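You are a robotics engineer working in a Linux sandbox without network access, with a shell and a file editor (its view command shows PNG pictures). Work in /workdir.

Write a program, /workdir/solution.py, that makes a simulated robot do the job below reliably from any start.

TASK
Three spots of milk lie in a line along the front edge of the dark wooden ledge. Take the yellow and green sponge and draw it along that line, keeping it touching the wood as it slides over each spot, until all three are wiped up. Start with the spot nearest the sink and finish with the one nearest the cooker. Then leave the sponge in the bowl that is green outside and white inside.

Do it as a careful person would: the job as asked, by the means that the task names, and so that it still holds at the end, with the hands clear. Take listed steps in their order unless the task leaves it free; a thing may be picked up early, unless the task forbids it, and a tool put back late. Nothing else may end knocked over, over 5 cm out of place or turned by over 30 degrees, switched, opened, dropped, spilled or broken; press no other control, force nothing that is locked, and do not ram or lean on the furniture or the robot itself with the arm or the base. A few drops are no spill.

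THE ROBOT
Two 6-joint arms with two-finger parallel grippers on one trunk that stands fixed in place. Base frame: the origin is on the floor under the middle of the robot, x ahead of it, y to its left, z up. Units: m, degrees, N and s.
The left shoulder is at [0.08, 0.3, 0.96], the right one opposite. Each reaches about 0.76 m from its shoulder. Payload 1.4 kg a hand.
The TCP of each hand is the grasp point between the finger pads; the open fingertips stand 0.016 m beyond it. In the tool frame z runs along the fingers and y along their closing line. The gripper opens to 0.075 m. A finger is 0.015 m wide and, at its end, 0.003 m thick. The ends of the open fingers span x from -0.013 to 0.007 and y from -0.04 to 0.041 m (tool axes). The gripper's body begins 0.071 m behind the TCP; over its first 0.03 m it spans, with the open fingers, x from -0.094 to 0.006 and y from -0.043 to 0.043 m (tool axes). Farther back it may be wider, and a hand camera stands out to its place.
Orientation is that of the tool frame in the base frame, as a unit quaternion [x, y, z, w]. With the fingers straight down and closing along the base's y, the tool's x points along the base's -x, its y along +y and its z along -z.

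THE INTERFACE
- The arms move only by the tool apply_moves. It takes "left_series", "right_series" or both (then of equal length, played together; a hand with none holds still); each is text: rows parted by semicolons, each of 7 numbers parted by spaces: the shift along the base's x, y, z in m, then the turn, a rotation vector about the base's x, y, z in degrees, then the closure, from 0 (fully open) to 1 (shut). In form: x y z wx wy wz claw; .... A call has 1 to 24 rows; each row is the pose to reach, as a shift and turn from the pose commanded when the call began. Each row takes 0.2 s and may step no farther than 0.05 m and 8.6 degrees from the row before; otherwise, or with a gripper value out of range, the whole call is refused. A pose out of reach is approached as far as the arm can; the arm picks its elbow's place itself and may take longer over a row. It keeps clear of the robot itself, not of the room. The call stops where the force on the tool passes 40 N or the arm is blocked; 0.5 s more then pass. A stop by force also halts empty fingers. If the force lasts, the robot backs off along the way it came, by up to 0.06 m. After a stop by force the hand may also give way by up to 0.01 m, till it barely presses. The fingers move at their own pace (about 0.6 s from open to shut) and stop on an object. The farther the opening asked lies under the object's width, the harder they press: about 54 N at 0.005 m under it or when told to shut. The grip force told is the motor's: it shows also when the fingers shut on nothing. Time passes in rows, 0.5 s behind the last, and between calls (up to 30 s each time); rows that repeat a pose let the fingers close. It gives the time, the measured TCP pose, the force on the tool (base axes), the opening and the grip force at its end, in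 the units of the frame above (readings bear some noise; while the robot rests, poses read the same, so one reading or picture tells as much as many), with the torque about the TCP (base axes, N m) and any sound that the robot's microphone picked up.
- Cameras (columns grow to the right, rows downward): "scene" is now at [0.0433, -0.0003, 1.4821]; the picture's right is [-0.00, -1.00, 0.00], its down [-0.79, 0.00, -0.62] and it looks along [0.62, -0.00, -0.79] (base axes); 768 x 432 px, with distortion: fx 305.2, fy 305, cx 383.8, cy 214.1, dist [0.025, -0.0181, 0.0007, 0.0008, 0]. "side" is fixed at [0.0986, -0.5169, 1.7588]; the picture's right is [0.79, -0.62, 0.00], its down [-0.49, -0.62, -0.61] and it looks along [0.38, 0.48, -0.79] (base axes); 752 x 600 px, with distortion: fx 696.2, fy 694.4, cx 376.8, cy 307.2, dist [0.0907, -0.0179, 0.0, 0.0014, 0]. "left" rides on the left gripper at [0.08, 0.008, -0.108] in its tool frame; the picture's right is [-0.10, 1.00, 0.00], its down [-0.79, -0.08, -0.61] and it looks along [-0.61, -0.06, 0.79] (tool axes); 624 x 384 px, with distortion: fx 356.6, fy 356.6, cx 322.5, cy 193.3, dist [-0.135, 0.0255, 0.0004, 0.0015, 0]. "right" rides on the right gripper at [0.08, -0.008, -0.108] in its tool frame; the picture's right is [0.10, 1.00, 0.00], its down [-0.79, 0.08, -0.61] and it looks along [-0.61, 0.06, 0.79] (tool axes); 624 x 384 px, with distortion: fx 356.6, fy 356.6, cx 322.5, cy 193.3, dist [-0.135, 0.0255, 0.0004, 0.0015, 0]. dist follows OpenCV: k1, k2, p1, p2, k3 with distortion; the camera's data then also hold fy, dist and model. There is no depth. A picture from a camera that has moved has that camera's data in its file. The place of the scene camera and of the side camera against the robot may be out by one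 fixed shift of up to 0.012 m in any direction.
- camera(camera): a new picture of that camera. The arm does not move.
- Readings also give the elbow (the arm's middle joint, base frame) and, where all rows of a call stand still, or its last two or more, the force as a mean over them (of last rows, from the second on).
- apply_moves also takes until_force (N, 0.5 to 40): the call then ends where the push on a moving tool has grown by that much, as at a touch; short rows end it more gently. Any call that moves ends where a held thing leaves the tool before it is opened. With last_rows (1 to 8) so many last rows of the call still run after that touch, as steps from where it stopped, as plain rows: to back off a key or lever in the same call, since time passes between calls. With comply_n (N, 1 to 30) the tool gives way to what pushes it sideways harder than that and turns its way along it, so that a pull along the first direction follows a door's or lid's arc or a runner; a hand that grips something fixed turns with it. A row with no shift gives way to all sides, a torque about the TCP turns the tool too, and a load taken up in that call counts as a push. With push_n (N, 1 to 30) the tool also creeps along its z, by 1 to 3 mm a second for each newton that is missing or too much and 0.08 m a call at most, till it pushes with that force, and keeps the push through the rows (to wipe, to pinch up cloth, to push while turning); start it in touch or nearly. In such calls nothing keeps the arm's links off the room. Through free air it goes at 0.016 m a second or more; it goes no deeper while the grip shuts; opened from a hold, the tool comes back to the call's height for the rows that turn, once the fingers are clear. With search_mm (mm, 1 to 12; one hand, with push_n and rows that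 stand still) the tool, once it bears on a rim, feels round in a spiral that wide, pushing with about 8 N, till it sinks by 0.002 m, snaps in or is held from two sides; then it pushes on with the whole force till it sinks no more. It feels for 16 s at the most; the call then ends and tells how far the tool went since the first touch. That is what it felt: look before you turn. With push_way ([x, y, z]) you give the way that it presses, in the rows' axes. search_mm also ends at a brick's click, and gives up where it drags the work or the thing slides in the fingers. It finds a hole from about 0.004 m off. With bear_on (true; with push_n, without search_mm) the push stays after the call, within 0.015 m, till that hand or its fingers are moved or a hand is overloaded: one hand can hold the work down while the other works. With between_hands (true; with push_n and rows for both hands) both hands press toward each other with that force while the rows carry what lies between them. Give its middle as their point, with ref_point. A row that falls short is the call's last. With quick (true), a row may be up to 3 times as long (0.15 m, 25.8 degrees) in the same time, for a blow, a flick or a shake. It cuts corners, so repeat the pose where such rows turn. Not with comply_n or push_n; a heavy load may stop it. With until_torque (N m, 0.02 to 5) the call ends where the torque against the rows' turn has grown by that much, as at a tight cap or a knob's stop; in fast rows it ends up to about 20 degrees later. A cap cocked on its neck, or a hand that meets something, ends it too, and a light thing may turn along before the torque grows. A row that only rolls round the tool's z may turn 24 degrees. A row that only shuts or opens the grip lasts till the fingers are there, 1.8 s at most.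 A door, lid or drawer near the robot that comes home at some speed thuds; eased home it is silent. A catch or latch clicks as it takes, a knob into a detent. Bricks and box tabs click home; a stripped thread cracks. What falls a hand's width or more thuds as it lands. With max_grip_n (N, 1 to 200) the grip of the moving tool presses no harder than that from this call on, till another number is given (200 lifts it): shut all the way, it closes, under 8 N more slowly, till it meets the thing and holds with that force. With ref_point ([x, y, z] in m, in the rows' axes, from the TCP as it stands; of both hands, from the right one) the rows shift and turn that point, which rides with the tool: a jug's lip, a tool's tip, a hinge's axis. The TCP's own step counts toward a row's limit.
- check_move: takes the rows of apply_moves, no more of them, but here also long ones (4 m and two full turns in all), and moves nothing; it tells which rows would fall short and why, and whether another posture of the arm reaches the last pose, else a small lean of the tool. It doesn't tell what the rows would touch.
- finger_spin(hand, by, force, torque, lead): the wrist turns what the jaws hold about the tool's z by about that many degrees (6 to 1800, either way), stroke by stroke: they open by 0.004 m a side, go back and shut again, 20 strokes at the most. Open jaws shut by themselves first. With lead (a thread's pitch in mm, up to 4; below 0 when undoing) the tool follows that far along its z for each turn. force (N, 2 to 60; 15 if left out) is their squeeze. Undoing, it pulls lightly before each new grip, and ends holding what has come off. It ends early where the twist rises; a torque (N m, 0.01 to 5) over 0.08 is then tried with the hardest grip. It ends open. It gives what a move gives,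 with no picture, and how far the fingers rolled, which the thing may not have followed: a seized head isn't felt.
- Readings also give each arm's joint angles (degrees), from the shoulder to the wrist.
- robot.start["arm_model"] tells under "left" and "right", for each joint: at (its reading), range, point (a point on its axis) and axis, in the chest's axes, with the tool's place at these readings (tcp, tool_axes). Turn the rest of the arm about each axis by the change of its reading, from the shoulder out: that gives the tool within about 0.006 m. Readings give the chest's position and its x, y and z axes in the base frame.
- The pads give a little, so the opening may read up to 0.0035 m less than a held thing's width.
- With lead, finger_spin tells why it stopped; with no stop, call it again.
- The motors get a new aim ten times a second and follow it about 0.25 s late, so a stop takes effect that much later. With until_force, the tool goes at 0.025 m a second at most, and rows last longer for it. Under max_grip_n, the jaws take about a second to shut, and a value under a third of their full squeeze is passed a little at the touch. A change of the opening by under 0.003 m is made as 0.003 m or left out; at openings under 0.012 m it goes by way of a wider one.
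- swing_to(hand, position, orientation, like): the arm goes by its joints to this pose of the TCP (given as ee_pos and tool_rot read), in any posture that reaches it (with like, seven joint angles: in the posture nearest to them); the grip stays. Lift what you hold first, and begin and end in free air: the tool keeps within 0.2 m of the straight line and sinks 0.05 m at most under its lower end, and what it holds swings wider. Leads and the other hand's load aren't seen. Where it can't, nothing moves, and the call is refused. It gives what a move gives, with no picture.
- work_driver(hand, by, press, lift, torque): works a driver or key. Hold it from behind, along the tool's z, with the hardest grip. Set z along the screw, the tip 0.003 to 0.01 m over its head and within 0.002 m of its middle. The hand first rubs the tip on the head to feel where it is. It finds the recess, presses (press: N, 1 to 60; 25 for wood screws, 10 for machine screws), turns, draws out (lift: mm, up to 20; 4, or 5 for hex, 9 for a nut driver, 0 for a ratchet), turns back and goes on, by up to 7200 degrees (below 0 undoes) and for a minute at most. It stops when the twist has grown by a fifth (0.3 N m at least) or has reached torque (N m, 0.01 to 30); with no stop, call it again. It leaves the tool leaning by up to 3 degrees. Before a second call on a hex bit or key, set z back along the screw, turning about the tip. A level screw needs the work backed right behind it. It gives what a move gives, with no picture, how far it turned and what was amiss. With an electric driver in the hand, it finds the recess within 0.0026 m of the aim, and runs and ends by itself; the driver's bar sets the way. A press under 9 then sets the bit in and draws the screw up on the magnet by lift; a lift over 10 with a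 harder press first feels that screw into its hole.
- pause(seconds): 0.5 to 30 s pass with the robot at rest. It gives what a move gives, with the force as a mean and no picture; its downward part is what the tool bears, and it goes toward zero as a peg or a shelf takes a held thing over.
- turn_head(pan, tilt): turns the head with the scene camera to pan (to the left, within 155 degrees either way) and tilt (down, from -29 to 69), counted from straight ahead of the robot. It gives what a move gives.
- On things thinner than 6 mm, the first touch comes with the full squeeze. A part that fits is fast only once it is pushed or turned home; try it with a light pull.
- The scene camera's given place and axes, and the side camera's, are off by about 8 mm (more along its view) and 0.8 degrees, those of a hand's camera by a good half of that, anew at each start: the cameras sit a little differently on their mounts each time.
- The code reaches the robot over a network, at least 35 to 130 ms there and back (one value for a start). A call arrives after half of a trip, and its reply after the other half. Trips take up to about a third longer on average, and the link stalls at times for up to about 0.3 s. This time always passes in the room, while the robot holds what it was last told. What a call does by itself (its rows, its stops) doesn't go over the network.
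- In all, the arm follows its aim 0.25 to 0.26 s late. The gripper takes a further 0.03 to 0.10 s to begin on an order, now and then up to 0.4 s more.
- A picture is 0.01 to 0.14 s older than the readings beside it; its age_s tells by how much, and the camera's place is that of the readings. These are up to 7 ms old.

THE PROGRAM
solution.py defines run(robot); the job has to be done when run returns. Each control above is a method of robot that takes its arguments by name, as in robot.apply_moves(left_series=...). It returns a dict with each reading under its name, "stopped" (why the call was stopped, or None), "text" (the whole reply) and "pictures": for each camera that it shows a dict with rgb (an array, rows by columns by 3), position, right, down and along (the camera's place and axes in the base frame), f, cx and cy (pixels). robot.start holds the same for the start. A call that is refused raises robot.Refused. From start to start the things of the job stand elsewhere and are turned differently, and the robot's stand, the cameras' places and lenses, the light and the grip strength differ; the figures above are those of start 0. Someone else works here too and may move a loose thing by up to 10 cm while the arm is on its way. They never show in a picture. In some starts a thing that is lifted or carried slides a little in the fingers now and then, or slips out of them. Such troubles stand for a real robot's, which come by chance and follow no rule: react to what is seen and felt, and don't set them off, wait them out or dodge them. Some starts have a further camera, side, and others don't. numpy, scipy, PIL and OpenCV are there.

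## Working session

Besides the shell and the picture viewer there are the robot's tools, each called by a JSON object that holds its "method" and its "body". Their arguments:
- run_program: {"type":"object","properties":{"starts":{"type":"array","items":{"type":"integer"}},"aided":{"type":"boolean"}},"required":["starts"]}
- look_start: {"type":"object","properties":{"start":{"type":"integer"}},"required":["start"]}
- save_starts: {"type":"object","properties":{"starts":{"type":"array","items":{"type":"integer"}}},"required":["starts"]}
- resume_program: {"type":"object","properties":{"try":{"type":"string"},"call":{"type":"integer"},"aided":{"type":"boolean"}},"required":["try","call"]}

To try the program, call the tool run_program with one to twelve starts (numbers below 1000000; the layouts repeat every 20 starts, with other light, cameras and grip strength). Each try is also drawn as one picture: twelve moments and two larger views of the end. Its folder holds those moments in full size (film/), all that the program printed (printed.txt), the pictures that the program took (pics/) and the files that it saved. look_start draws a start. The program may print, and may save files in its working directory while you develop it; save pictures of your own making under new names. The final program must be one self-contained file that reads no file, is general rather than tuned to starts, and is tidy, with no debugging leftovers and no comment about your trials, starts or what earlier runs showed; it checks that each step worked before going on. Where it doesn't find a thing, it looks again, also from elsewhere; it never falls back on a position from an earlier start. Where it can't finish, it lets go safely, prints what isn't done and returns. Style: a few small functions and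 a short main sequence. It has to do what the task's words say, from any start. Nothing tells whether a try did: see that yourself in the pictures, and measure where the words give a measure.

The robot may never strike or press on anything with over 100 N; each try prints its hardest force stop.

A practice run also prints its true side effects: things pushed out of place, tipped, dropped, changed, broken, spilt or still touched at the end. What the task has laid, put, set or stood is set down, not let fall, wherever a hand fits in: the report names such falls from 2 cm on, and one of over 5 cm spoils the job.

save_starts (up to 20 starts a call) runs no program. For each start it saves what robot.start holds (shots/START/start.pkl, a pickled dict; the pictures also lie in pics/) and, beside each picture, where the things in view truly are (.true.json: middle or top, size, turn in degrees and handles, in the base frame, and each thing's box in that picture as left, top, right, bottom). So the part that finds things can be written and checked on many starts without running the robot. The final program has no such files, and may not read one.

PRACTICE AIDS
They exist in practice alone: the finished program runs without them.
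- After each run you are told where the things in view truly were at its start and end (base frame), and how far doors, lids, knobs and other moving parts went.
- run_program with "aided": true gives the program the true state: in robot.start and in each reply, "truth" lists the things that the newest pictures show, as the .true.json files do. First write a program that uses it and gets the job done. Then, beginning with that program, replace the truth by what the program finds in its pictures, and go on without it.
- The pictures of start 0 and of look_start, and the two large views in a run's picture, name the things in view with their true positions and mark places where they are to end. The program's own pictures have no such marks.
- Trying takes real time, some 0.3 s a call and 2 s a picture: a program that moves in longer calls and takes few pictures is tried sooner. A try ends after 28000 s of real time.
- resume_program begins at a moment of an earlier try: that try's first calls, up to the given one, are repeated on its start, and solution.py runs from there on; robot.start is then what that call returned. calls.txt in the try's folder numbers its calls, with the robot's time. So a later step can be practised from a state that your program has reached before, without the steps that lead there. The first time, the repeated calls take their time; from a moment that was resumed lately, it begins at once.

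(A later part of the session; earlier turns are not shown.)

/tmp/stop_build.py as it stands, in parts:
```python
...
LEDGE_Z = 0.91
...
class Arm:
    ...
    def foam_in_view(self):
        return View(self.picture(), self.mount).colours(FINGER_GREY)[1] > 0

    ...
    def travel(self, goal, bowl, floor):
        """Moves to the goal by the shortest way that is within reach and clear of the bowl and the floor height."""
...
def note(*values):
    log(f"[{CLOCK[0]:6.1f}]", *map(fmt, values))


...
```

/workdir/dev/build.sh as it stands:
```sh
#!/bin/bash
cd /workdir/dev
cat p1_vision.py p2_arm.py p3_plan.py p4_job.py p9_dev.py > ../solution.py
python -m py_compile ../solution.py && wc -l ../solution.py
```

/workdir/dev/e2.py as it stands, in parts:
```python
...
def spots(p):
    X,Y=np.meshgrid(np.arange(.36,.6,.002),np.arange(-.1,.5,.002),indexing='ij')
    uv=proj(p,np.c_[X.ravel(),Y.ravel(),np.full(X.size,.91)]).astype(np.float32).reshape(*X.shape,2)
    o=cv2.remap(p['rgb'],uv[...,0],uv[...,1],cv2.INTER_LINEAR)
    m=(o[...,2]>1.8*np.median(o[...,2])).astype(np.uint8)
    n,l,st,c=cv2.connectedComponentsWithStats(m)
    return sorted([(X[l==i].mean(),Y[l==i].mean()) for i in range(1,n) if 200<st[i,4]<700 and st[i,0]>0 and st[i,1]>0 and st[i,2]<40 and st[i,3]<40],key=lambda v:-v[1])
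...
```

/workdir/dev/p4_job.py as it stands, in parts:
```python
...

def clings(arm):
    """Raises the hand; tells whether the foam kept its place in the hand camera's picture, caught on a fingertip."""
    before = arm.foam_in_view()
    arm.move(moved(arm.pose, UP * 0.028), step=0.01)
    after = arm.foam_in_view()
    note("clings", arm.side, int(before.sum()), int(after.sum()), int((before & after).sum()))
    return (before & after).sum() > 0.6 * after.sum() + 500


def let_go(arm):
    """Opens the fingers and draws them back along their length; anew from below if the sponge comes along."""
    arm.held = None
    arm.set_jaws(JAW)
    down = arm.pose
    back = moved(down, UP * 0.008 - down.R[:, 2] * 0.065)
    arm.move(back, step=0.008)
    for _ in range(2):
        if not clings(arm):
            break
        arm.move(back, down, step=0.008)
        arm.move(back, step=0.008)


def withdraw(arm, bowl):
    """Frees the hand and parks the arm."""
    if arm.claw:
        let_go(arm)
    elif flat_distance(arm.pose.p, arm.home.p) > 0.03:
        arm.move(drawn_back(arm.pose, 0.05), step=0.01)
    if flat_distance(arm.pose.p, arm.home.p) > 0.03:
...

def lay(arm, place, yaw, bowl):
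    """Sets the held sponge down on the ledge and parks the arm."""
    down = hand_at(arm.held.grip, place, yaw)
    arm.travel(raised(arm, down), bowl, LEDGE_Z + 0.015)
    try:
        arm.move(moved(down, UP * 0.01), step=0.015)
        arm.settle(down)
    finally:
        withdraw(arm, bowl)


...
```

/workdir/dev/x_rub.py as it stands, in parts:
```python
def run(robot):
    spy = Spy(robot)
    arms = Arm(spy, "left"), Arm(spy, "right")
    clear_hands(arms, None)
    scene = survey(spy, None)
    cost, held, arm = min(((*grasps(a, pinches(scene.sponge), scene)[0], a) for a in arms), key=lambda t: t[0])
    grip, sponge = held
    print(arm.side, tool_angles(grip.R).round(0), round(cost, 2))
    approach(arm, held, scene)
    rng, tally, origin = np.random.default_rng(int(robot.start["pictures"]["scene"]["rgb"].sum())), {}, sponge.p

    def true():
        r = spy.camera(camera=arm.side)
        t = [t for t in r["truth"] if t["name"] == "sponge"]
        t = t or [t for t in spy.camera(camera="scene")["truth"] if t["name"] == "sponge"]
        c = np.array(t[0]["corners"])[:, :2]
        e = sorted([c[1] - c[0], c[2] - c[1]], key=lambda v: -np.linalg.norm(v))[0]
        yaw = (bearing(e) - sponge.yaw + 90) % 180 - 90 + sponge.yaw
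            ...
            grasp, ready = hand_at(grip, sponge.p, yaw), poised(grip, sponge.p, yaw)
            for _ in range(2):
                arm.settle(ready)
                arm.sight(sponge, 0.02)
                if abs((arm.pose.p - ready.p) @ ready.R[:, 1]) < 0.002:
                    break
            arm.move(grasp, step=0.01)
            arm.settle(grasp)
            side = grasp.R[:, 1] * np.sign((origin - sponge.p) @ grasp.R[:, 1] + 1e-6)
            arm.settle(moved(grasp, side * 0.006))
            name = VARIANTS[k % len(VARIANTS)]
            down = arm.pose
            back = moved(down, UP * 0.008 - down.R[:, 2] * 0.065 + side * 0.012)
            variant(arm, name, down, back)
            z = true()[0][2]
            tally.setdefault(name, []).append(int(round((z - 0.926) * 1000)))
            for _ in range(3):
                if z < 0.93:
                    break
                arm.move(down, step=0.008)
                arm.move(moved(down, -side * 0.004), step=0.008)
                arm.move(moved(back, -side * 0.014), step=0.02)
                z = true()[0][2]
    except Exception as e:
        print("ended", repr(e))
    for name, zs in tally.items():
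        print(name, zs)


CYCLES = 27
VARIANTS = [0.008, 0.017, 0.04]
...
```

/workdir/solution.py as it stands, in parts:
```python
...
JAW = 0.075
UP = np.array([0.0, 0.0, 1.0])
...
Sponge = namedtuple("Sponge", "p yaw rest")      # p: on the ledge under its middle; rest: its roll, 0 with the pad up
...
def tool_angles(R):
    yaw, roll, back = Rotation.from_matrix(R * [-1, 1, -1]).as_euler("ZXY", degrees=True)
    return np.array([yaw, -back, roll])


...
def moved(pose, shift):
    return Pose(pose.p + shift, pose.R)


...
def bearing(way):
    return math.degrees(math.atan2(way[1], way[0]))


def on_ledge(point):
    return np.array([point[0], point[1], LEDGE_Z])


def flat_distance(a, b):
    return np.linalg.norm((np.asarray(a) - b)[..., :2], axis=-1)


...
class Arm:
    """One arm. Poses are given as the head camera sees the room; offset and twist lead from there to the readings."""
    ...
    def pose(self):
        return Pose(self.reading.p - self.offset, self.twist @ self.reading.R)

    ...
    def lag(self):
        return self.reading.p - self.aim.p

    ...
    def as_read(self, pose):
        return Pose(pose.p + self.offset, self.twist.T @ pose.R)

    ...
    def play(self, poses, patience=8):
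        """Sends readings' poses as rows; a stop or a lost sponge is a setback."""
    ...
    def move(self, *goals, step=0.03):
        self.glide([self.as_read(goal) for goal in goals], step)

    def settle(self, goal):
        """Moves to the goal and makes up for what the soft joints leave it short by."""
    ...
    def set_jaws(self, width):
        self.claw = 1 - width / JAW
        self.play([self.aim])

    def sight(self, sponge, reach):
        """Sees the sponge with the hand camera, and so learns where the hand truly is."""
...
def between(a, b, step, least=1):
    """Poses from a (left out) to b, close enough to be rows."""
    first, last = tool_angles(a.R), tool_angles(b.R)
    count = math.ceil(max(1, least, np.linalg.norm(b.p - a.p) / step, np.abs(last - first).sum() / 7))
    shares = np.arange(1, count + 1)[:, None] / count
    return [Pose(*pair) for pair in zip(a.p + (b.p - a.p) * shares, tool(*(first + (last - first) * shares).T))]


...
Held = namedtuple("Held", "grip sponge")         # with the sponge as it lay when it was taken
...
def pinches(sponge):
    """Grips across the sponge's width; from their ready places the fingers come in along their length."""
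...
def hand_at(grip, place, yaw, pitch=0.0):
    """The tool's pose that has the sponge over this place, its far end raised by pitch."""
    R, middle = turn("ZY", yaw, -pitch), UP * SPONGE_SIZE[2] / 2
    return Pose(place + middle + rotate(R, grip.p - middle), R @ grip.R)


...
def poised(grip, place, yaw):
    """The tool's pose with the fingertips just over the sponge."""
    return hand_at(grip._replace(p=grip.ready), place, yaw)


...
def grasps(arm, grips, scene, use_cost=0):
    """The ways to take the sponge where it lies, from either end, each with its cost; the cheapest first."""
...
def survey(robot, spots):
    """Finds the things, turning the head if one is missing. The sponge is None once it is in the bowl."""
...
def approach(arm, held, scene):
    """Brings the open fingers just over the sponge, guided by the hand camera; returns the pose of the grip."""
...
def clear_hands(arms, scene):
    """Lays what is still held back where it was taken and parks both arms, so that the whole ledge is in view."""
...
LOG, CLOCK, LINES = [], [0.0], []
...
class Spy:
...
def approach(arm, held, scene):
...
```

View /workdir/dev/v.png

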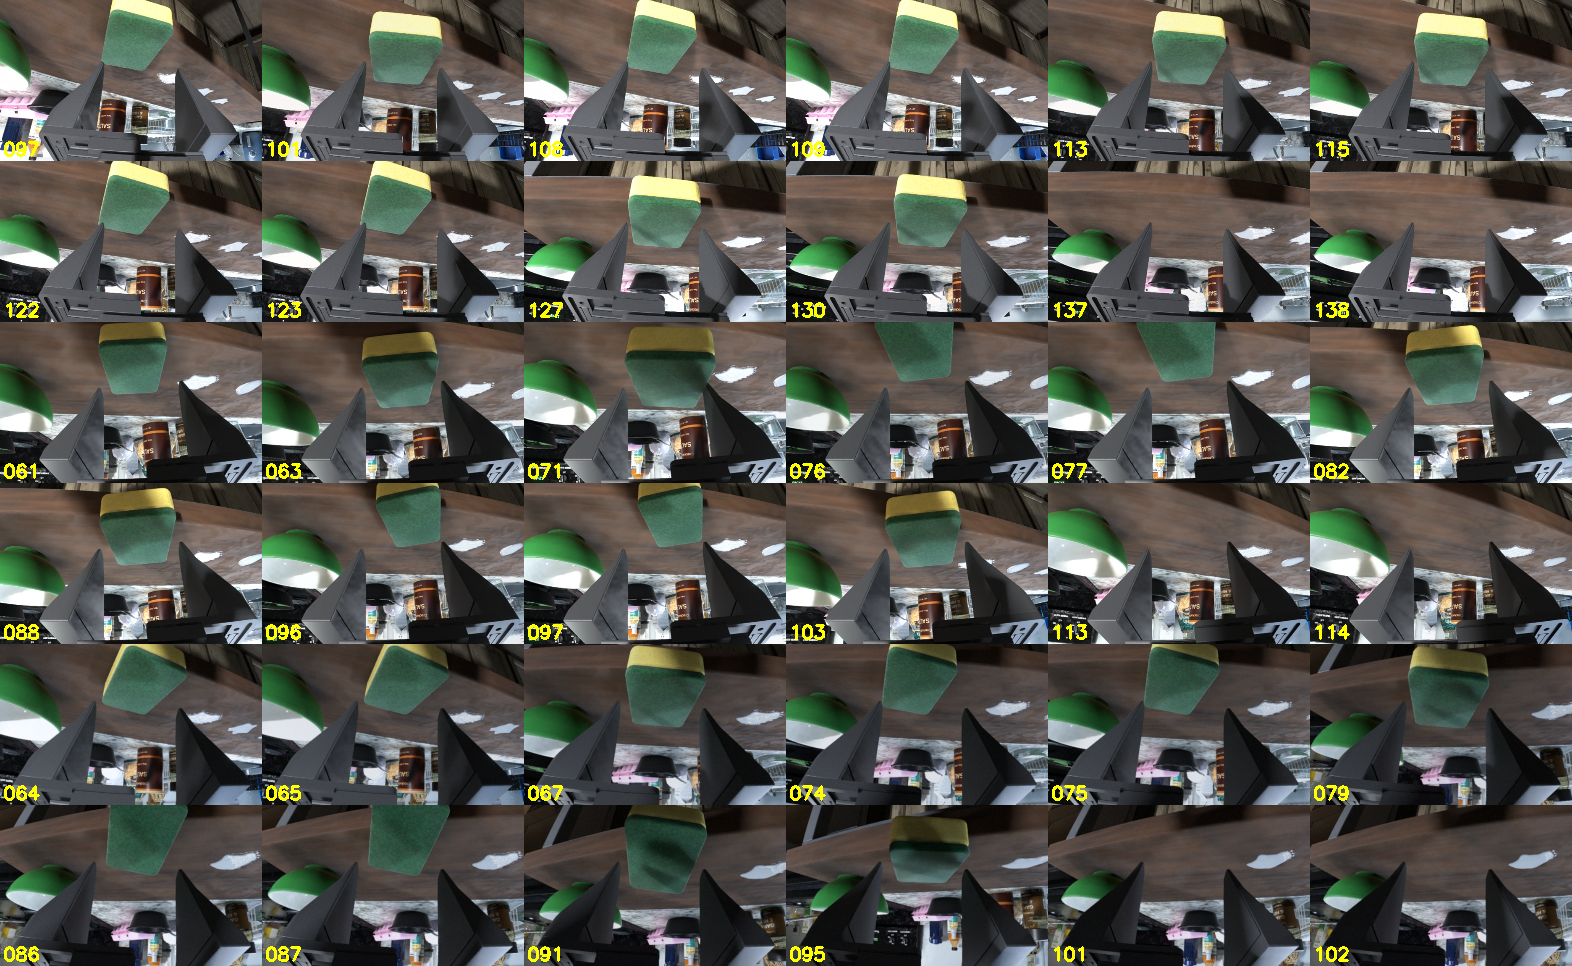

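```bash
cd /workdir/dev; python - <<'E'
s=open('x_rub.py').read()
s=s.replace('''            side = grasp.R[:, 1] * np.sign((origin - sponge.p) @ grasp.R[:, 1] + 1e-6)
''','''            arm.set_jaws(0.033)
            grasp = hand_at(grip, origin, yaw0)
            arm.held, arm.first_force = Held(grip, sponge), arm.grip_force
            arm.move(moved(arm.pose, UP * 0.012), moved(grasp, UP * 0.012), step=0.02)
            arm.settle(grasp)
            arm.held = None
            arm.set_jaws(JAW)
            side = grasp.R[:, 1] * (-1) ** (k // len(VARIANTS))
''')
s=s.replace("rng, tally, origin = np.random.default_rng(int(robot.start[\"pictures\"][\"scene\"][\"rgb\"].sum())), {}, sponge.p",
 "tally, origin, yaw0 = {}, np.r_[max(sponge.p[0], scene.spots[0, 0] + 0.03), sponge.p[1:]], sponge.yaw")
s=s.replace("arm.settle(moved(grasp, side * 0.006))","arm.move(moved(arm.pose, side * 0.007))")
s=s.replace("variant(arm, name, down, back)","c0 = true()[0]\n            variant(arm, name, down, side)")
s=s.replace("z = true()[0][2]\n            tally.setdefault(name, []).append(int(round((z - 0.926) * 1000)))","c1 = true()[0]\n            z = c1[2]\n            tally.setdefault(name, []).append(('S' if z > 0.93 else '') + str(int(flat_distance(c0, c1) * 1000)))")
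s=s[:s.index('CYCLES = 27')]+'''CYCLES = 40
VARIANTS = ["along slow", "along fast", "up slow", "up fast"]


def variant(arm, name, down, side):
    way = UP * 0.008 - down.R[:, 2] * 0.065 if "along" in name else UP * 0.064
    arm.play(between(arm.aim, arm.as_read(moved(down, way + side * 0.016)), 0.008 if "slow" in name else 0.035))
'''
s=s.replace("print(name, zs)","print(name, ' '.join(zs))")
open('x_rub.py','w').write(s)
E
./build.sh; cat x_rub.py >> ../solution.py
```

```text
1149 ../solution.py
```

{"method": "run_program", "body": {"starts": [20,2,9,14,5,10], "aided": true}}

```text
start 20: the program ran to its end; ended at 381 s after 343 calls; force stops 0; side effects: sponge was laid on the spill, not wiped over it; picture: runs/045_start20/film.png
truly, at the start (base frame, m): sponge middle [0.447, -0.117, 0.926]; cereal bowl middle [0.54, -0.319, 0.944], turned 118.0 degrees; spinach leaf middle [0.746, 0.272, 0.918], turned -69.0 degrees; seasoning jar middle [0.693, 0.088, 0.973], turned -20.0 degrees
truly, at the end (base frame, m): sponge middle [0.519, -0.12, 0.943]; cereal bowl middle [0.54, -0.319, 0.944], turned 118.0 degrees; salt canister middle [0.73, 0.005, 0.979], turned -24.0 degrees; salt canister spout middle [0.722, -0.014, 1.047], turned to -0.0 degrees (shut 0.0, open 60.0); table fork middle [0.782, -0.132, 0.956], turned -50.0 degrees; seasoning jar middle [0.693, 0.088, 0.973], turned -20.0 degrees; seasoning jar flip lid middle [0.693, 0.088, 1.04], turned to -0.0 degrees (shut 0.0, open 150.0); black plastic bowl middle [0.807, -0.162, 0.939], turned -90.0 degrees; egg middle [0.91, -0.218, 0.943], turned -89.0 degrees; crumpled clear bag middle [0.937, -0.078, 0.951]; spinach leaf middle [0.813, 0.21, 0.918], turned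 0.0 degrees
truly, parts that move: salt canister spout turns from 0 (shut) to 60 (open) degrees: -0 at the start, -0 to -0 on the way, -0 at the end; seasoning jar flip lid turns from 0 (shut) to 150 (open) degrees: -0 at the start, -0 to -0 on the way, -0 at the end
right [-0. 30.  0.] 0.03
ended Setback('the sponge slipped out of the fingers')
along slow 8 5 11 7
along fast 3 3 11 S23
up slow 5 S17 4 3
up fast 3 2 4 0

start 2: the program ran to its end; ended at 184 s after 145 calls; force stops 1, the hardest at 40 N; side effects: sponge is still touched; sponge was laid on the spill, not wiped over it; picture: runs/045_start2/film.png
truly, at the start (base frame, m): sponge middle [0.441, -0.038, 0.926]; cereal bowl middle [0.497, -0.203, 0.944], turned 104.0 degrees; seasoning jar middle [0.693, 0.188, 0.973], turned -20.0 degrees; seasoning jar flip lid middle [0.693, 0.188, 1.04], turned to -0.0 degrees (shut 0.0, open 150.0); spinach leaf middle [0.746, 0.372, 0.918], turned -69.0 degrees
truly, at the end (base frame, m): sponge middle [0.508, -0.02, 0.93]; cereal bowl middle [0.497, -0.203, 0.944], turned 104.0 degrees; salt canister middle [0.73, 0.105, 0.979], turned -24.0 degrees; salt canister spout middle [0.722, 0.086, 1.047], turned to -0.0 degrees (shut 0.0, open 60.0); table fork middle [0.782, -0.032, 0.956], turned -50.0 degrees; seasoning jar middle [0.693, 0.188, 0.973], turned -20.0 degrees; seasoning jar flip lid middle [0.693, 0.188, 1.04], turned to -0.0 degrees (shut 0.0, open 150.0); black plastic bowl middle [0.807, -0.062, 0.939], turned -90.0 degrees; egg middle [0.91, -0.118, 0.943], turned -89.0 degrees; crumpled clear bag middle [0.937, 0.022, 0.951]
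truly, parts that move: seasoning jar flip lid turns from 0 (shut) to 150 (open) degrees: -0 at the start, -0 to -0 on the way, -0 at the end; salt canister spout turns from 0 (shut) to 60 (open) degrees: -0 at the start, -0 to -0 on the way, -0 at the end
left [-0. 30.  0.] 0.03
ended Setback('stopped in row 8 (left hand): the force on the tool passed its limit at 40 N (the readings are from after the stop); the commanded pose is now the measured one')
along slow 11 0
along fast 5 7
up slow 18
up fast 0

start 9: the program ran to its end; ended at 105 s after 82 calls; force stops 0; side effects: sponge is still touched; sponge was laid on the spill, not wiped over it; picture: runs/045_start9/film.png
truly, at the start (base frame, m): sponge middle [0.473, -0.028, 0.926]; cereal bowl middle [0.516, -0.178, 0.944], turned -88.0 degrees; seasoning jar middle [0.693, 0.188, 0.973], turned -20.0 degrees; seasoning jar flip lid middle [0.693, 0.188, 1.04], turned to -0.0 degrees (shut 0.0, open 150.0); spinach leaf middle [0.746, 0.372, 0.918], turned -69.0 degrees
truly, at the end (base frame, m): sponge middle [0.5, -0.022, 0.961]; cereal bowl middle [0.516, -0.178, 0.944], turned -88.0 degrees; salt canister middle [0.73, 0.105, 0.979], turned -24.0 degrees; salt canister spout middle [0.722, 0.086, 1.047], turned to -0.0 degrees (shut 0.0, open 60.0); table fork middle [0.782, -0.032, 0.956], turned -50.0 degrees; seasoning jar middle [0.693, 0.188, 0.973], turned -20.0 degrees; seasoning jar flip lid middle [0.693, 0.188, 1.04], turned to -0.0 degrees (shut 0.0, open 150.0); black plastic bowl middle [0.807, -0.062, 0.939], turned -90.0 degrees; crumpled clear bag middle [0.937, 0.022, 0.951]
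truly, parts that move: seasoning jar flip lid turns from 0 (shut) to 150 (open) degrees: -0 at the start, -0 to -0 on the way, -0 at the end; salt canister spout turns from 0 (shut) to 60 (open) degrees: -0 at the start, -0 to -0 on the way, -0 at the end
left [-0. 30.  0.] 0.03
ended Setback('the sponge slipped out of the fingers')
along slow 4
along fast 3
up slow 1

start 14: the program ran to its end; ended at 477 s after 405 calls; force stops 0; side effects: sponge is still touched; sponge was laid on the spill, not wiped over it; picture: runs/045_start14/film.png
truly, at the start (base frame, m): sponge middle [0.476, -0.049, 0.926]; cereal bowl middle [0.52, -0.22, 0.944], turned -124.0 degrees; seasoning jar middle [0.693, 0.138, 0.973], turned -20.0 degrees; spinach leaf middle [0.746, 0.322, 0.918], turned -69.0 degrees; seasoning jar flip lid middle [0.693, 0.138, 1.04], turned to -0.0 degrees (shut 0.0, open 150.0)
truly, at the end (base frame, m): sponge middle [0.518, -0.066, 0.945]; cereal bowl middle [0.52, -0.22, 0.944], turned -124.0 degrees; salt canister middle [0.73, 0.055, 0.979], turned -24.0 degrees; salt canister spout middle [0.722, 0.036, 1.047], turned to -0.0 degrees (shut 0.0, open 60.0); seasoning jar middle [0.693, 0.138, 0.973], turned -20.0 degrees; table fork middle [0.782, -0.082, 0.956], turned -50.0 degrees; seasoning jar flip lid middle [0.693, 0.138, 1.04], turned to -0.0 degrees (shut 0.0, open 150.0); black plastic bowl middle [0.807, -0.112, 0.939], turned -90.0 degrees; egg middle [0.91, -0.168, 0.943], turned -89.0 degrees; crumpled clear bag middle [0.937, -0.028, 0.951]; spinach leaf middle [0.813, 0.26, 0.918], turned 0.0 degrees; spinach leaf middle [0.746, 0.322, 0.918], turned -69.0 degrees
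truly, parts that move: seasoning jar flip lid turns from 0 (shut) to 150 (open) degrees: -0 at the start, -0 to -0 on the way, -0 at the end; salt canister spout turns from 0 (shut) to 60 (open) degrees: -0 at the start, -0 to -0 on the way, -0 at the end
right [-0. 30.  0.] 0.03
ended Setback('the sponge does not lie where it was seen')
along slow 7 12 6 5 5
along fast 6 3 S24 5 9
up slow S7 1 0 1 0
up fast 0 2 0 2 0

start 5: the program ran to its end; ended at 114 s after 95 calls; force stops 0; side effects: sponge is still touched; sponge was laid on the spill, not wiped over it; picture: runs/045_start5/film.png
truly, at the start (base frame, m): sponge middle [0.503, -0.057, 0.926]; cereal bowl middle [0.52, -0.212, 0.944], turned 11.0 degrees; seasoning jar middle [0.693, 0.138, 0.973], turned -20.0 degrees; spinach leaf middle [0.746, 0.322, 0.918], turned -69.0 degrees; seasoning jar flip lid middle [0.693, 0.138, 1.04], turned to -0.0 degrees (shut 0.0, open 150.0)
truly, at the end (base frame, m): sponge middle [0.493, -0.074, 0.943]; cereal bowl middle [0.52, -0.212, 0.944], turned 11.0 degrees; salt canister middle [0.73, 0.055, 0.979], turned -24.0 degrees; salt canister spout middle [0.722, 0.036, 1.047], turned to -0.0 degrees (shut 0.0, open 60.0); seasoning jar middle [0.693, 0.138, 0.973], turned -20.0 degrees; table fork middle [0.782, -0.082, 0.956], turned -50.0 degrees; seasoning jar flip lid middle [0.693, 0.138, 1.04], turned to -0.0 degrees (shut 0.0, open 150.0); black plastic bowl middle [0.807, -0.112, 0.939], turned -90.0 degrees; egg middle [0.91, -0.168, 0.943], turned -89.0 degrees
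truly, parts that move: seasoning jar flip lid turns from 0 (shut) to 150 (open) degrees: -0 at the start, -0 to -0 on the way, -0 at the end; salt canister spout turns from 0 (shut) to 60 (open) degrees: -0 at the start, -0 to -0 on the way, -0 at the end
right [-0. 30.  0.] 0.03
ended Setback('the sponge does not lie where it was seen')
along slow 7
along fast 8
up slow 1

start 10: the program ran to its end; ended at 77 s after 59 calls; force stops 0; side effects: sponge is still touched; sponge was laid on the spill, not wiped over it; picture: runs/045_start10/film.png
truly, at the start (base frame, m): sponge middle [0.495, -0.034, 0.926]; cereal bowl middle [0.668, -0.113, 0.944], turned -10.0 degrees
truly, at the end (base frame, m): sponge middle [0.592, -0.016, 0.943]; cereal bowl middle [0.668, -0.113, 0.944], turned -10.0 degrees; salt canister middle [0.78, 0.105, 0.979], turned -24.0 degrees; salt canister spout middle [0.772, 0.086, 1.047], turned to -0.0 degrees (shut 0.0, open 60.0); table fork middle [0.832, -0.032, 0.956], turned -50.0 degrees; seasoning jar middle [0.743, 0.188, 0.973], turned -20.0 degrees; seasoning jar flip lid middle [0.743, 0.188, 1.04], turned to -0.0 degrees (shut 0.0, open 150.0); black plastic bowl middle [0.857, -0.062, 0.939], turned -90.0 degrees; crumpled clear bag middle [0.987, 0.022, 0.951]; spinach leaf middle [0.863, 0.31, 0.918], turned 0.0 degrees
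truly, parts that move: salt canister spout turns from 0 (shut) to 60 (open) degrees: -0 at the start, -0 to -0 on the way, -0 at the end; seasoning jar flip lid turns from 0 (shut) to 150 (open) degrees: -0 at the start, -0 to -0 on the way, -0 at the end
right [-0. 34.  0.] 0.1
ended Setback('the sponge slipped out of the fingers')
along slow 1
along fast 0
```

```bash
cd /workdir/dev; cat > x_rub.py <<'E'


def run(robot):
    spy = Spy(robot)
    arms = Arm(spy, "left"), Arm(spy, "right")
    clear_hands(arms, None)
    scene = survey(spy, None)
    cost, held, arm = min(((*grasps(a, pinches(scene.sponge), scene)[0], a) for a in arms), key=lambda t: t[0])
    grip, sponge = held
    print(arm.side, tool_angles(grip.R).round(0), round(cost, 2))
    approach(arm, held, scene)
    tally, origin, yaw0 = {}, sponge.p, sponge.yaw

    def true():
        r = spy.camera(camera=arm.side)
        t = [t for t in r["truth"] if t["name"] == "sponge"]
        t = t or [t for t in spy.camera(camera="scene")["truth"] if t["name"] == "sponge"]
        c = np.array(t[0]["corners"])[:, :2]
        e = sorted([c[1] - c[0], c[2] - c[1]], key=lambda v: -np.linalg.norm(v))[0]
        return np.array(t[0]["centre"]), (bearing(e) - yaw0 + 90) % 180 - 90 + yaw0

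    c, yaw = true()
    try:
        for k in range(CYCLES):
            if abs(c[2] - 0.926) > 0.003:
                print("not lying", c)
                break
            sponge = Sponge(on_ledge(c), yaw, 0)
            grasp, ready = hand_at(grip, sponge.p, yaw), poised(grip, sponge.p, yaw)
            arm.move(moved(ready, UP * 0.012))
            for _ in range(4):
                arm.settle(ready)
                arm.sight(sponge, 0.02)
                if abs((arm.pose.p - ready.p) @ ready.R[:, 1]) < 0.002:
                    break
            arm.move(grasp, step=0.01)
            if arm.lag[2] > 0.01:
                arm.move(ready)
                c, yaw = true()
                print("landed", k)
                continue
            arm.settle(grasp)
            arm.set_jaws(0.033)
            grasp = hand_at(grip, origin, yaw0)
            arm.held, arm.first_force = Held(grip, sponge), arm.grip_force
            arm.move(moved(arm.pose, UP * 0.012), moved(grasp, UP * 0.012), step=0.02)
            arm.settle(grasp)
            arm.held = None
            arm.set_jaws(JAW)
            side = grasp.R[:, 1] * (-1) ** (k // len(VARIANTS))
            arm.move(moved(arm.pose, side * 0.007))
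            name, down = VARIANTS[k % len(VARIANTS)], arm.pose
            back = moved(down, UP * 0.008 - down.R[:, 2] * 0.065)
            c0 = true()[0]
            variant(arm, name, down, side)
            c, yaw = true()
            tally.setdefault(name, []).append(('S' if c[2] > 0.93 else '') + str(int(flat_distance(c0, c) * 1000)))
            for _ in range(3):
                if c[2] < 0.93:
                    break
                arm.move(moved(down, side * 0.01), step=0.008)
                arm.move(moved(down, side * 0.004), step=0.008)
                arm.move(moved(back, side * 0.004), step=0.02)
                c, yaw = true()
    except Exception as e:
        print("ended", repr(e)[:80])
    for name, zs in tally.items():
        print(name, ' '.join(zs))
    open("log.txt", "w").write("\n".join(LINES) + "\n")


CYCLES = 40
VARIANTS = ["along 0.008", "along 0.016", "up 0.016", "up 0.04"]


def variant(arm, name, down, side):
    way = UP * 0.008 - down.R[:, 2] * 0.065 if "along" in name else UP * 0.064
    arm.play(between(arm.aim, arm.as_read(moved(down, way + side * 0.016)), float(name.split()[1])))
E
./build.sh; cat x_rub.py >> ../solution.py
```

```text
1149 ../solution.py
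```

{"method": "run_program", "body": {"starts": [20,9,14,5,6,16], "aided": true}}

```text
start 20: the program ran to its end; ended at 189 s after 171 calls; force stops 0; side effects: sponge is still touched; sponge was laid on the spill, not wiped over it; picture: runs/046_start20/film.png
truly, at the start (base frame, m): sponge middle [0.447, -0.117, 0.926]; cereal bowl middle [0.54, -0.319, 0.944], turned 118.0 degrees; spinach leaf middle [0.746, 0.272, 0.918], turned -69.0 degrees; seasoning jar middle [0.693, 0.088, 0.973], turned -20.0 degrees
truly, at the end (base frame, m): sponge middle [0.455, -0.115, 0.943]; cereal bowl middle [0.54, -0.319, 0.944], turned 118.0 degrees; salt canister middle [0.73, 0.005, 0.979], turned -24.0 degrees; salt canister spout middle [0.722, -0.014, 1.047], turned to -0.0 degrees (shut 0.0, open 60.0); seasoning jar middle [0.693, 0.088, 0.973], turned -20.0 degrees; table fork middle [0.782, -0.132, 0.956], turned -50.0 degrees; seasoning jar flip lid middle [0.693, 0.088, 1.04], turned to -0.0 degrees (shut 0.0, open 150.0); black plastic bowl middle [0.807, -0.162, 0.939], turned -90.0 degrees
truly, parts that move: salt canister spout turns from 0 (shut) to 60 (open) degrees: -0 at the start, -0 to -0 on the way, -0 at the end; seasoning jar flip lid turns from 0 (shut) to 150 (open) degrees: -0 at the start, -0 to -0 on the way, -0 at the end
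right [-0. 30.  0.] 0.03
ended Setback('the sponge slipped out of the fingers')
along 0.008 11 7
along 0.016 5 3
up 0.016 5 1
up 0.04 3 1

start 9: the program ran to its end; ended at 760 s after 631 calls; force stops 0; side effects: sponge was laid on the spill, not wiped over it; picture: runs/046_start9/film.png
truly, at the start (base frame, m): sponge middle [0.473, -0.028, 0.926]; cereal bowl middle [0.516, -0.178, 0.944], turned -88.0 degrees; seasoning jar middle [0.693, 0.188, 0.973], turned -20.0 degrees; seasoning jar flip lid middle [0.693, 0.188, 1.04], turned to -0.0 degrees (shut 0.0, open 150.0); spinach leaf middle [0.746, 0.372, 0.918], turned -69.0 degrees
truly, at the end (base frame, m): sponge middle [0.456, -0.015, 0.943]; cereal bowl middle [0.516, -0.178, 0.944], turned -88.0 degrees; salt canister spout middle [0.722, 0.086, 1.047], turned to -0.0 degrees (shut 0.0, open 60.0); salt canister middle [0.73, 0.105, 0.979], turned -24.0 degrees; seasoning jar middle [0.693, 0.188, 0.973], turned -20.0 degrees; seasoning jar flip lid middle [0.693, 0.188, 1.04], turned to -0.0 degrees (shut 0.0, open 150.0); table fork middle [0.782, -0.032, 0.956], turned -50.0 degrees; black plastic bowl middle [0.807, -0.062, 0.939], turned -90.0 degrees
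truly, parts that move: seasoning jar flip lid turns from 0 (shut) to 150 (open) degrees: -0 at the start, -0 to -0 on the way, -0 at the end; salt canister spout turns from 0 (shut) to 60 (open) degrees: -0 at the start, -0 to -0 on the way, -0 at the end
left [-0. 30.  0.] 0.03
not lying [ 0.456 -0.015  0.943]
along 0.008 12 23 5 S21 5 6 19 6
along 0.016 S19 2 5 8 5 10 8 8
up 0.016 1 S9 2 0 2 0 2 S9
up 0.04 4 5 0 1 2 0 2

start 14: the program ran to its end; ended at 106 s after 81 calls; force stops 0; side effects: sponge was laid on the spill, not wiped over it; picture: runs/046_start14/film.png
truly, at the start (base frame, m): sponge middle [0.476, -0.049, 0.926]; cereal bowl middle [0.52, -0.22, 0.944], turned -124.0 degrees; seasoning jar middle [0.693, 0.138, 0.973], turned -20.0 degrees; spinach leaf middle [0.746, 0.322, 0.918], turned -69.0 degrees; seasoning jar flip lid middle [0.693, 0.138, 1.04], turned to -0.0 degrees (shut 0.0, open 150.0)
truly, at the end (base frame, m): sponge middle [0.5, -0.05, 0.943]; cereal bowl middle [0.52, -0.22, 0.944], turned -124.0 degrees; salt canister spout middle [0.722, 0.036, 1.047], turned to -0.0 degrees (shut 0.0, open 60.0); salt canister middle [0.73, 0.055, 0.979], turned -24.0 degrees; seasoning jar middle [0.693, 0.138, 0.973], turned -20.0 degrees; seasoning jar flip lid middle [0.693, 0.138, 1.04], turned to -0.0 degrees (shut 0.0, open 150.0); table fork middle [0.782, -0.082, 0.956], turned -50.0 degrees; black plastic bowl middle [0.807, -0.112, 0.939], turned -90.0 degrees
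truly, parts that move: seasoning jar flip lid turns from 0 (shut) to 150 (open) degrees: -0 at the start, -0 to -0 on the way, -0 at the end; salt canister spout turns from 0 (shut) to 60 (open) degrees: -0 at the start, -0 to -0 on the way, -0 at the end
right [-0. 30.  0.] 0.03
not lying [ 0.5   -0.05   0.943]
along 0.008 12
along 0.016 6
up 0.016 S8

start 5: the program ran to its end; ended at 893 s after 781 calls; force stops 0; side effects: sponge was laid on the spill, not wiped over it; picture: runs/046_start5/film.png
truly, at the start (base frame, m): sponge middle [0.503, -0.057, 0.926]; cereal bowl middle [0.52, -0.212, 0.944], turned 11.0 degrees; seasoning jar middle [0.693, 0.138, 0.973], turned -20.0 degrees; spinach leaf middle [0.746, 0.322, 0.918], turned -69.0 degrees; seasoning jar flip lid middle [0.693, 0.138, 1.04], turned to -0.0 degrees (shut 0.0, open 150.0)
truly, at the end (base frame, m): sponge middle [0.496, -0.055, 0.926]; cereal bowl middle [0.52, -0.212, 0.944], turned 11.0 degrees; salt canister spout middle [0.722, 0.036, 1.047], turned to -0.0 degrees (shut 0.0, open 60.0); salt canister middle [0.73, 0.055, 0.979], turned -24.0 degrees; seasoning jar middle [0.693, 0.138, 0.973], turned -20.0 degrees; table fork middle [0.782, -0.082, 0.956], turned -50.0 degrees; seasoning jar flip lid middle [0.693, 0.138, 1.04], turned to -0.0 degrees (shut 0.0, open 150.0); black plastic bowl middle [0.807, -0.112, 0.939], turned -90.0 degrees; egg middle [0.91, -0.168, 0.943], turned -89.0 degrees; crumpled clear bag middle [0.937, -0.028, 0.951]
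truly, parts that move: seasoning jar flip lid turns from 0 (shut) to 150 (open) degrees: -0 at the start, -0 to -0 on the way, -0 at the end; salt canister spout turns from 0 (shut) to 60 (open) degrees: -0 at the start, -0 to -0 on the way, -0 at the end
right [-0. 30.  0.] 0.03
along 0.008 8 10 8 7 16 9 8 16 9 8
along 0.016 16 7 9 7 10 13 2 9 8 5
up 0.016 0 4 2 5 2 3 0 4 0 5
up 0.04 1 5 1 5 1 3 1 0 0 5

start 6: the program ran to its end; ended at 922 s after 804 calls; force stops 0; side effects: sponge was laid on the spill, not wiped over it; picture: runs/046_start6/film.png
truly, at the start (base frame, m): sponge middle [0.5, -0.06, 0.926]; cereal bowl middle [0.462, -0.235, 0.944], turned 171.0 degrees; spinach leaf middle [0.722, -0.517, 0.979], turned 10.0 degrees; spinach leaf middle [0.741, -0.514, 0.948], turned 135.0 degrees; spinach leaf middle [0.729, -0.53, 0.98], turned -169.0 degrees; spinach leaf middle [0.739, -0.49, 0.971], turned -47.0 degrees; spinach leaf middle [0.741, -0.518, 0.954], turned 171.0 degrees; spinach leaf middle [0.75, -0.473, 0.964], turned 161.0 degrees; spinach leaf middle [0.736, -0.51, 0.968], turned -41.0 degrees; spinach leaf middle [0.743, -0.479, 0.977], turned -42.0 degrees; spinach leaf middle [0.73, -0.562, 0.974], turned -140.0 degrees; spinach leaf middle [0.758, -0.474, 0.969], turned -26.0 degrees; spinach leaf middle [0.768, -0.467, 0.955], turned 122.0 degrees; spinach leaf middle [0.767, -0.458, 0.973], turned 107.0 degrees; spinach leaf middle [0.768, -0.465, 0.975], turned 104.0 degrees; spinach leaf middle [0.742, -0.574, 0.967], turned -154.0 degrees
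truly, at the end (base frame, m): sponge middle [0.5, -0.063, 0.926]; cereal bowl middle [0.462, -0.235, 0.944], turned 171.0 degrees; salt canister spout middle [0.722, 0.036, 1.047], turned to -0.0 degrees (shut 0.0, open 60.0); salt canister middle [0.73, 0.055, 0.979], turned -24.0 degrees; table fork middle [0.782, -0.082, 0.956], turned -50.0 degrees; seasoning jar middle [0.693, 0.138, 0.973], turned -20.0 degrees; seasoning jar flip lid middle [0.693, 0.138, 1.04], turned to -0.0 degrees (shut 0.0, open 150.0); black plastic bowl middle [0.807, -0.112, 0.939], turned -90.0 degrees; egg middle [0.91, -0.168, 0.943], turned -89.0 degrees; crumpled clear bag middle [0.937, -0.028, 0.951]
truly, parts that move: salt canister spout turns from 0 (shut) to 60 (open) degrees: -0 at the start, -0 to -0 on the way, -0 at the end; seasoning jar flip lid turns from 0 (shut) to 150 (open) degrees: -0 at the start, -0 to -0 on the way, -0 at the end
right [-0. 30.  0.] 0.03
along 0.008 5 15 7 8 5 16 7 11 22 11
along 0.016 6 6 5 2 7 3 5 4 7 3
up 0.016 1 1 2 1 1 0 0 0 0 2
up 0.04 2 0 0 1 1 1 1 3 1 3

start 16: the program ran to its end; ended at 974 s after 809 calls; force stops 0; side effects: sponge was laid on the spill, not wiped over it; picture: runs/046_start16/film.png
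truly, at the start (base frame, m): sponge middle [0.486, -0.133, 0.926]; cereal bowl middle [0.665, -0.276, 0.944], turned -81.0 degrees
truly, at the end (base frame, m): sponge middle [0.487, -0.138, 0.926]; cereal bowl middle [0.665, -0.276, 0.944], turned -81.0 degrees; salt canister spout middle [0.772, -0.014, 1.047], turned to -0.0 degrees (shut 0.0, open 60.0); salt canister middle [0.78, 0.005, 0.979], turned -24.0 degrees; table fork middle [0.832, -0.132, 0.956], turned -50.0 degrees; seasoning jar middle [0.743, 0.088, 0.973], turned -20.0 degrees; seasoning jar flip lid middle [0.743, 0.088, 1.04], turned to -0.0 degrees (shut 0.0, open 150.0); black plastic bowl middle [0.857, -0.162, 0.939], turned -90.0 degrees
truly, parts that move: salt canister spout turns from 0 (shut) to 60 (open) degrees: -0 at the start, -0 to -0 on the way, -0 at the end; seasoning jar flip lid turns from 0 (shut) to 150 (open) degrees: -0 at the start, -0 to -0 on the way, -0 at the end
right [-0. 30.  0.] 0.03
along 0.008 5 13 9 21 5 8 9 11 14 7
along 0.016 8 7 7 4 11 4 5 10 8 7
up 0.016 1 2 2 2 1 2 1 2 1 2
up 0.04 1 0 0 3 1 2 1 1 0 1
```

```bash
cd /workdir/dev; python - <<'E'
s=open('p4_job.py').read()
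old=s[s.index('def clings(arm):'):s.index('def lay(arm, place, yaw, bowl):')]
new='''def clings(arm):
    """Raises the hand; tells whether the foam kept its place in the hand camera's picture, caught on a fingertip."""
    before = arm.foam_in_view()
    arm.move(moved(arm.pose, UP * 0.03), step=0.015)
    after = arm.foam_in_view()
    note("clings", arm.side, int(before.sum()), int(after.sum()), int((before & after).sum()))
    return (before & after).sum() > 0.65 * (before | after).sum() + 300


def let_go(arm):
    """Opens the fingers and lifts them briskly off the sponge; anew from below if it comes along."""
    arm.held = None
    arm.set_jaws(JAW)
    down = arm.pose
    for tries_left in (2, 1, 0):
        arm.play(between(arm.aim, arm.as_read(moved(down, UP * 0.06)), 0.04))
        if not clings(arm) or not tries_left:
            break
        arm.move(down, step=0.008)


def withdraw(arm, bowl):
    """Frees the hand and parks the arm."""
    if arm.claw or flat_distance(arm.pose.p, arm.home.p) > 0.03:
        let_go(arm)
        arm.travel(arm.home, bowl, LEDGE_Z + 0.075)


'''
s=s.replace(old,new)
open('p4_job.py','w').write(s)
E
grep -n 'drawn_back' p*.py; ./build.sh
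```

```text
p3_plan.py:18:    return Grip(p, R, drawn_back(Pose(p, R), top - tips + 0.006).p, cost)
p3_plan.py:56:def drawn_back(pose, height):
1144 ../solution.py
```

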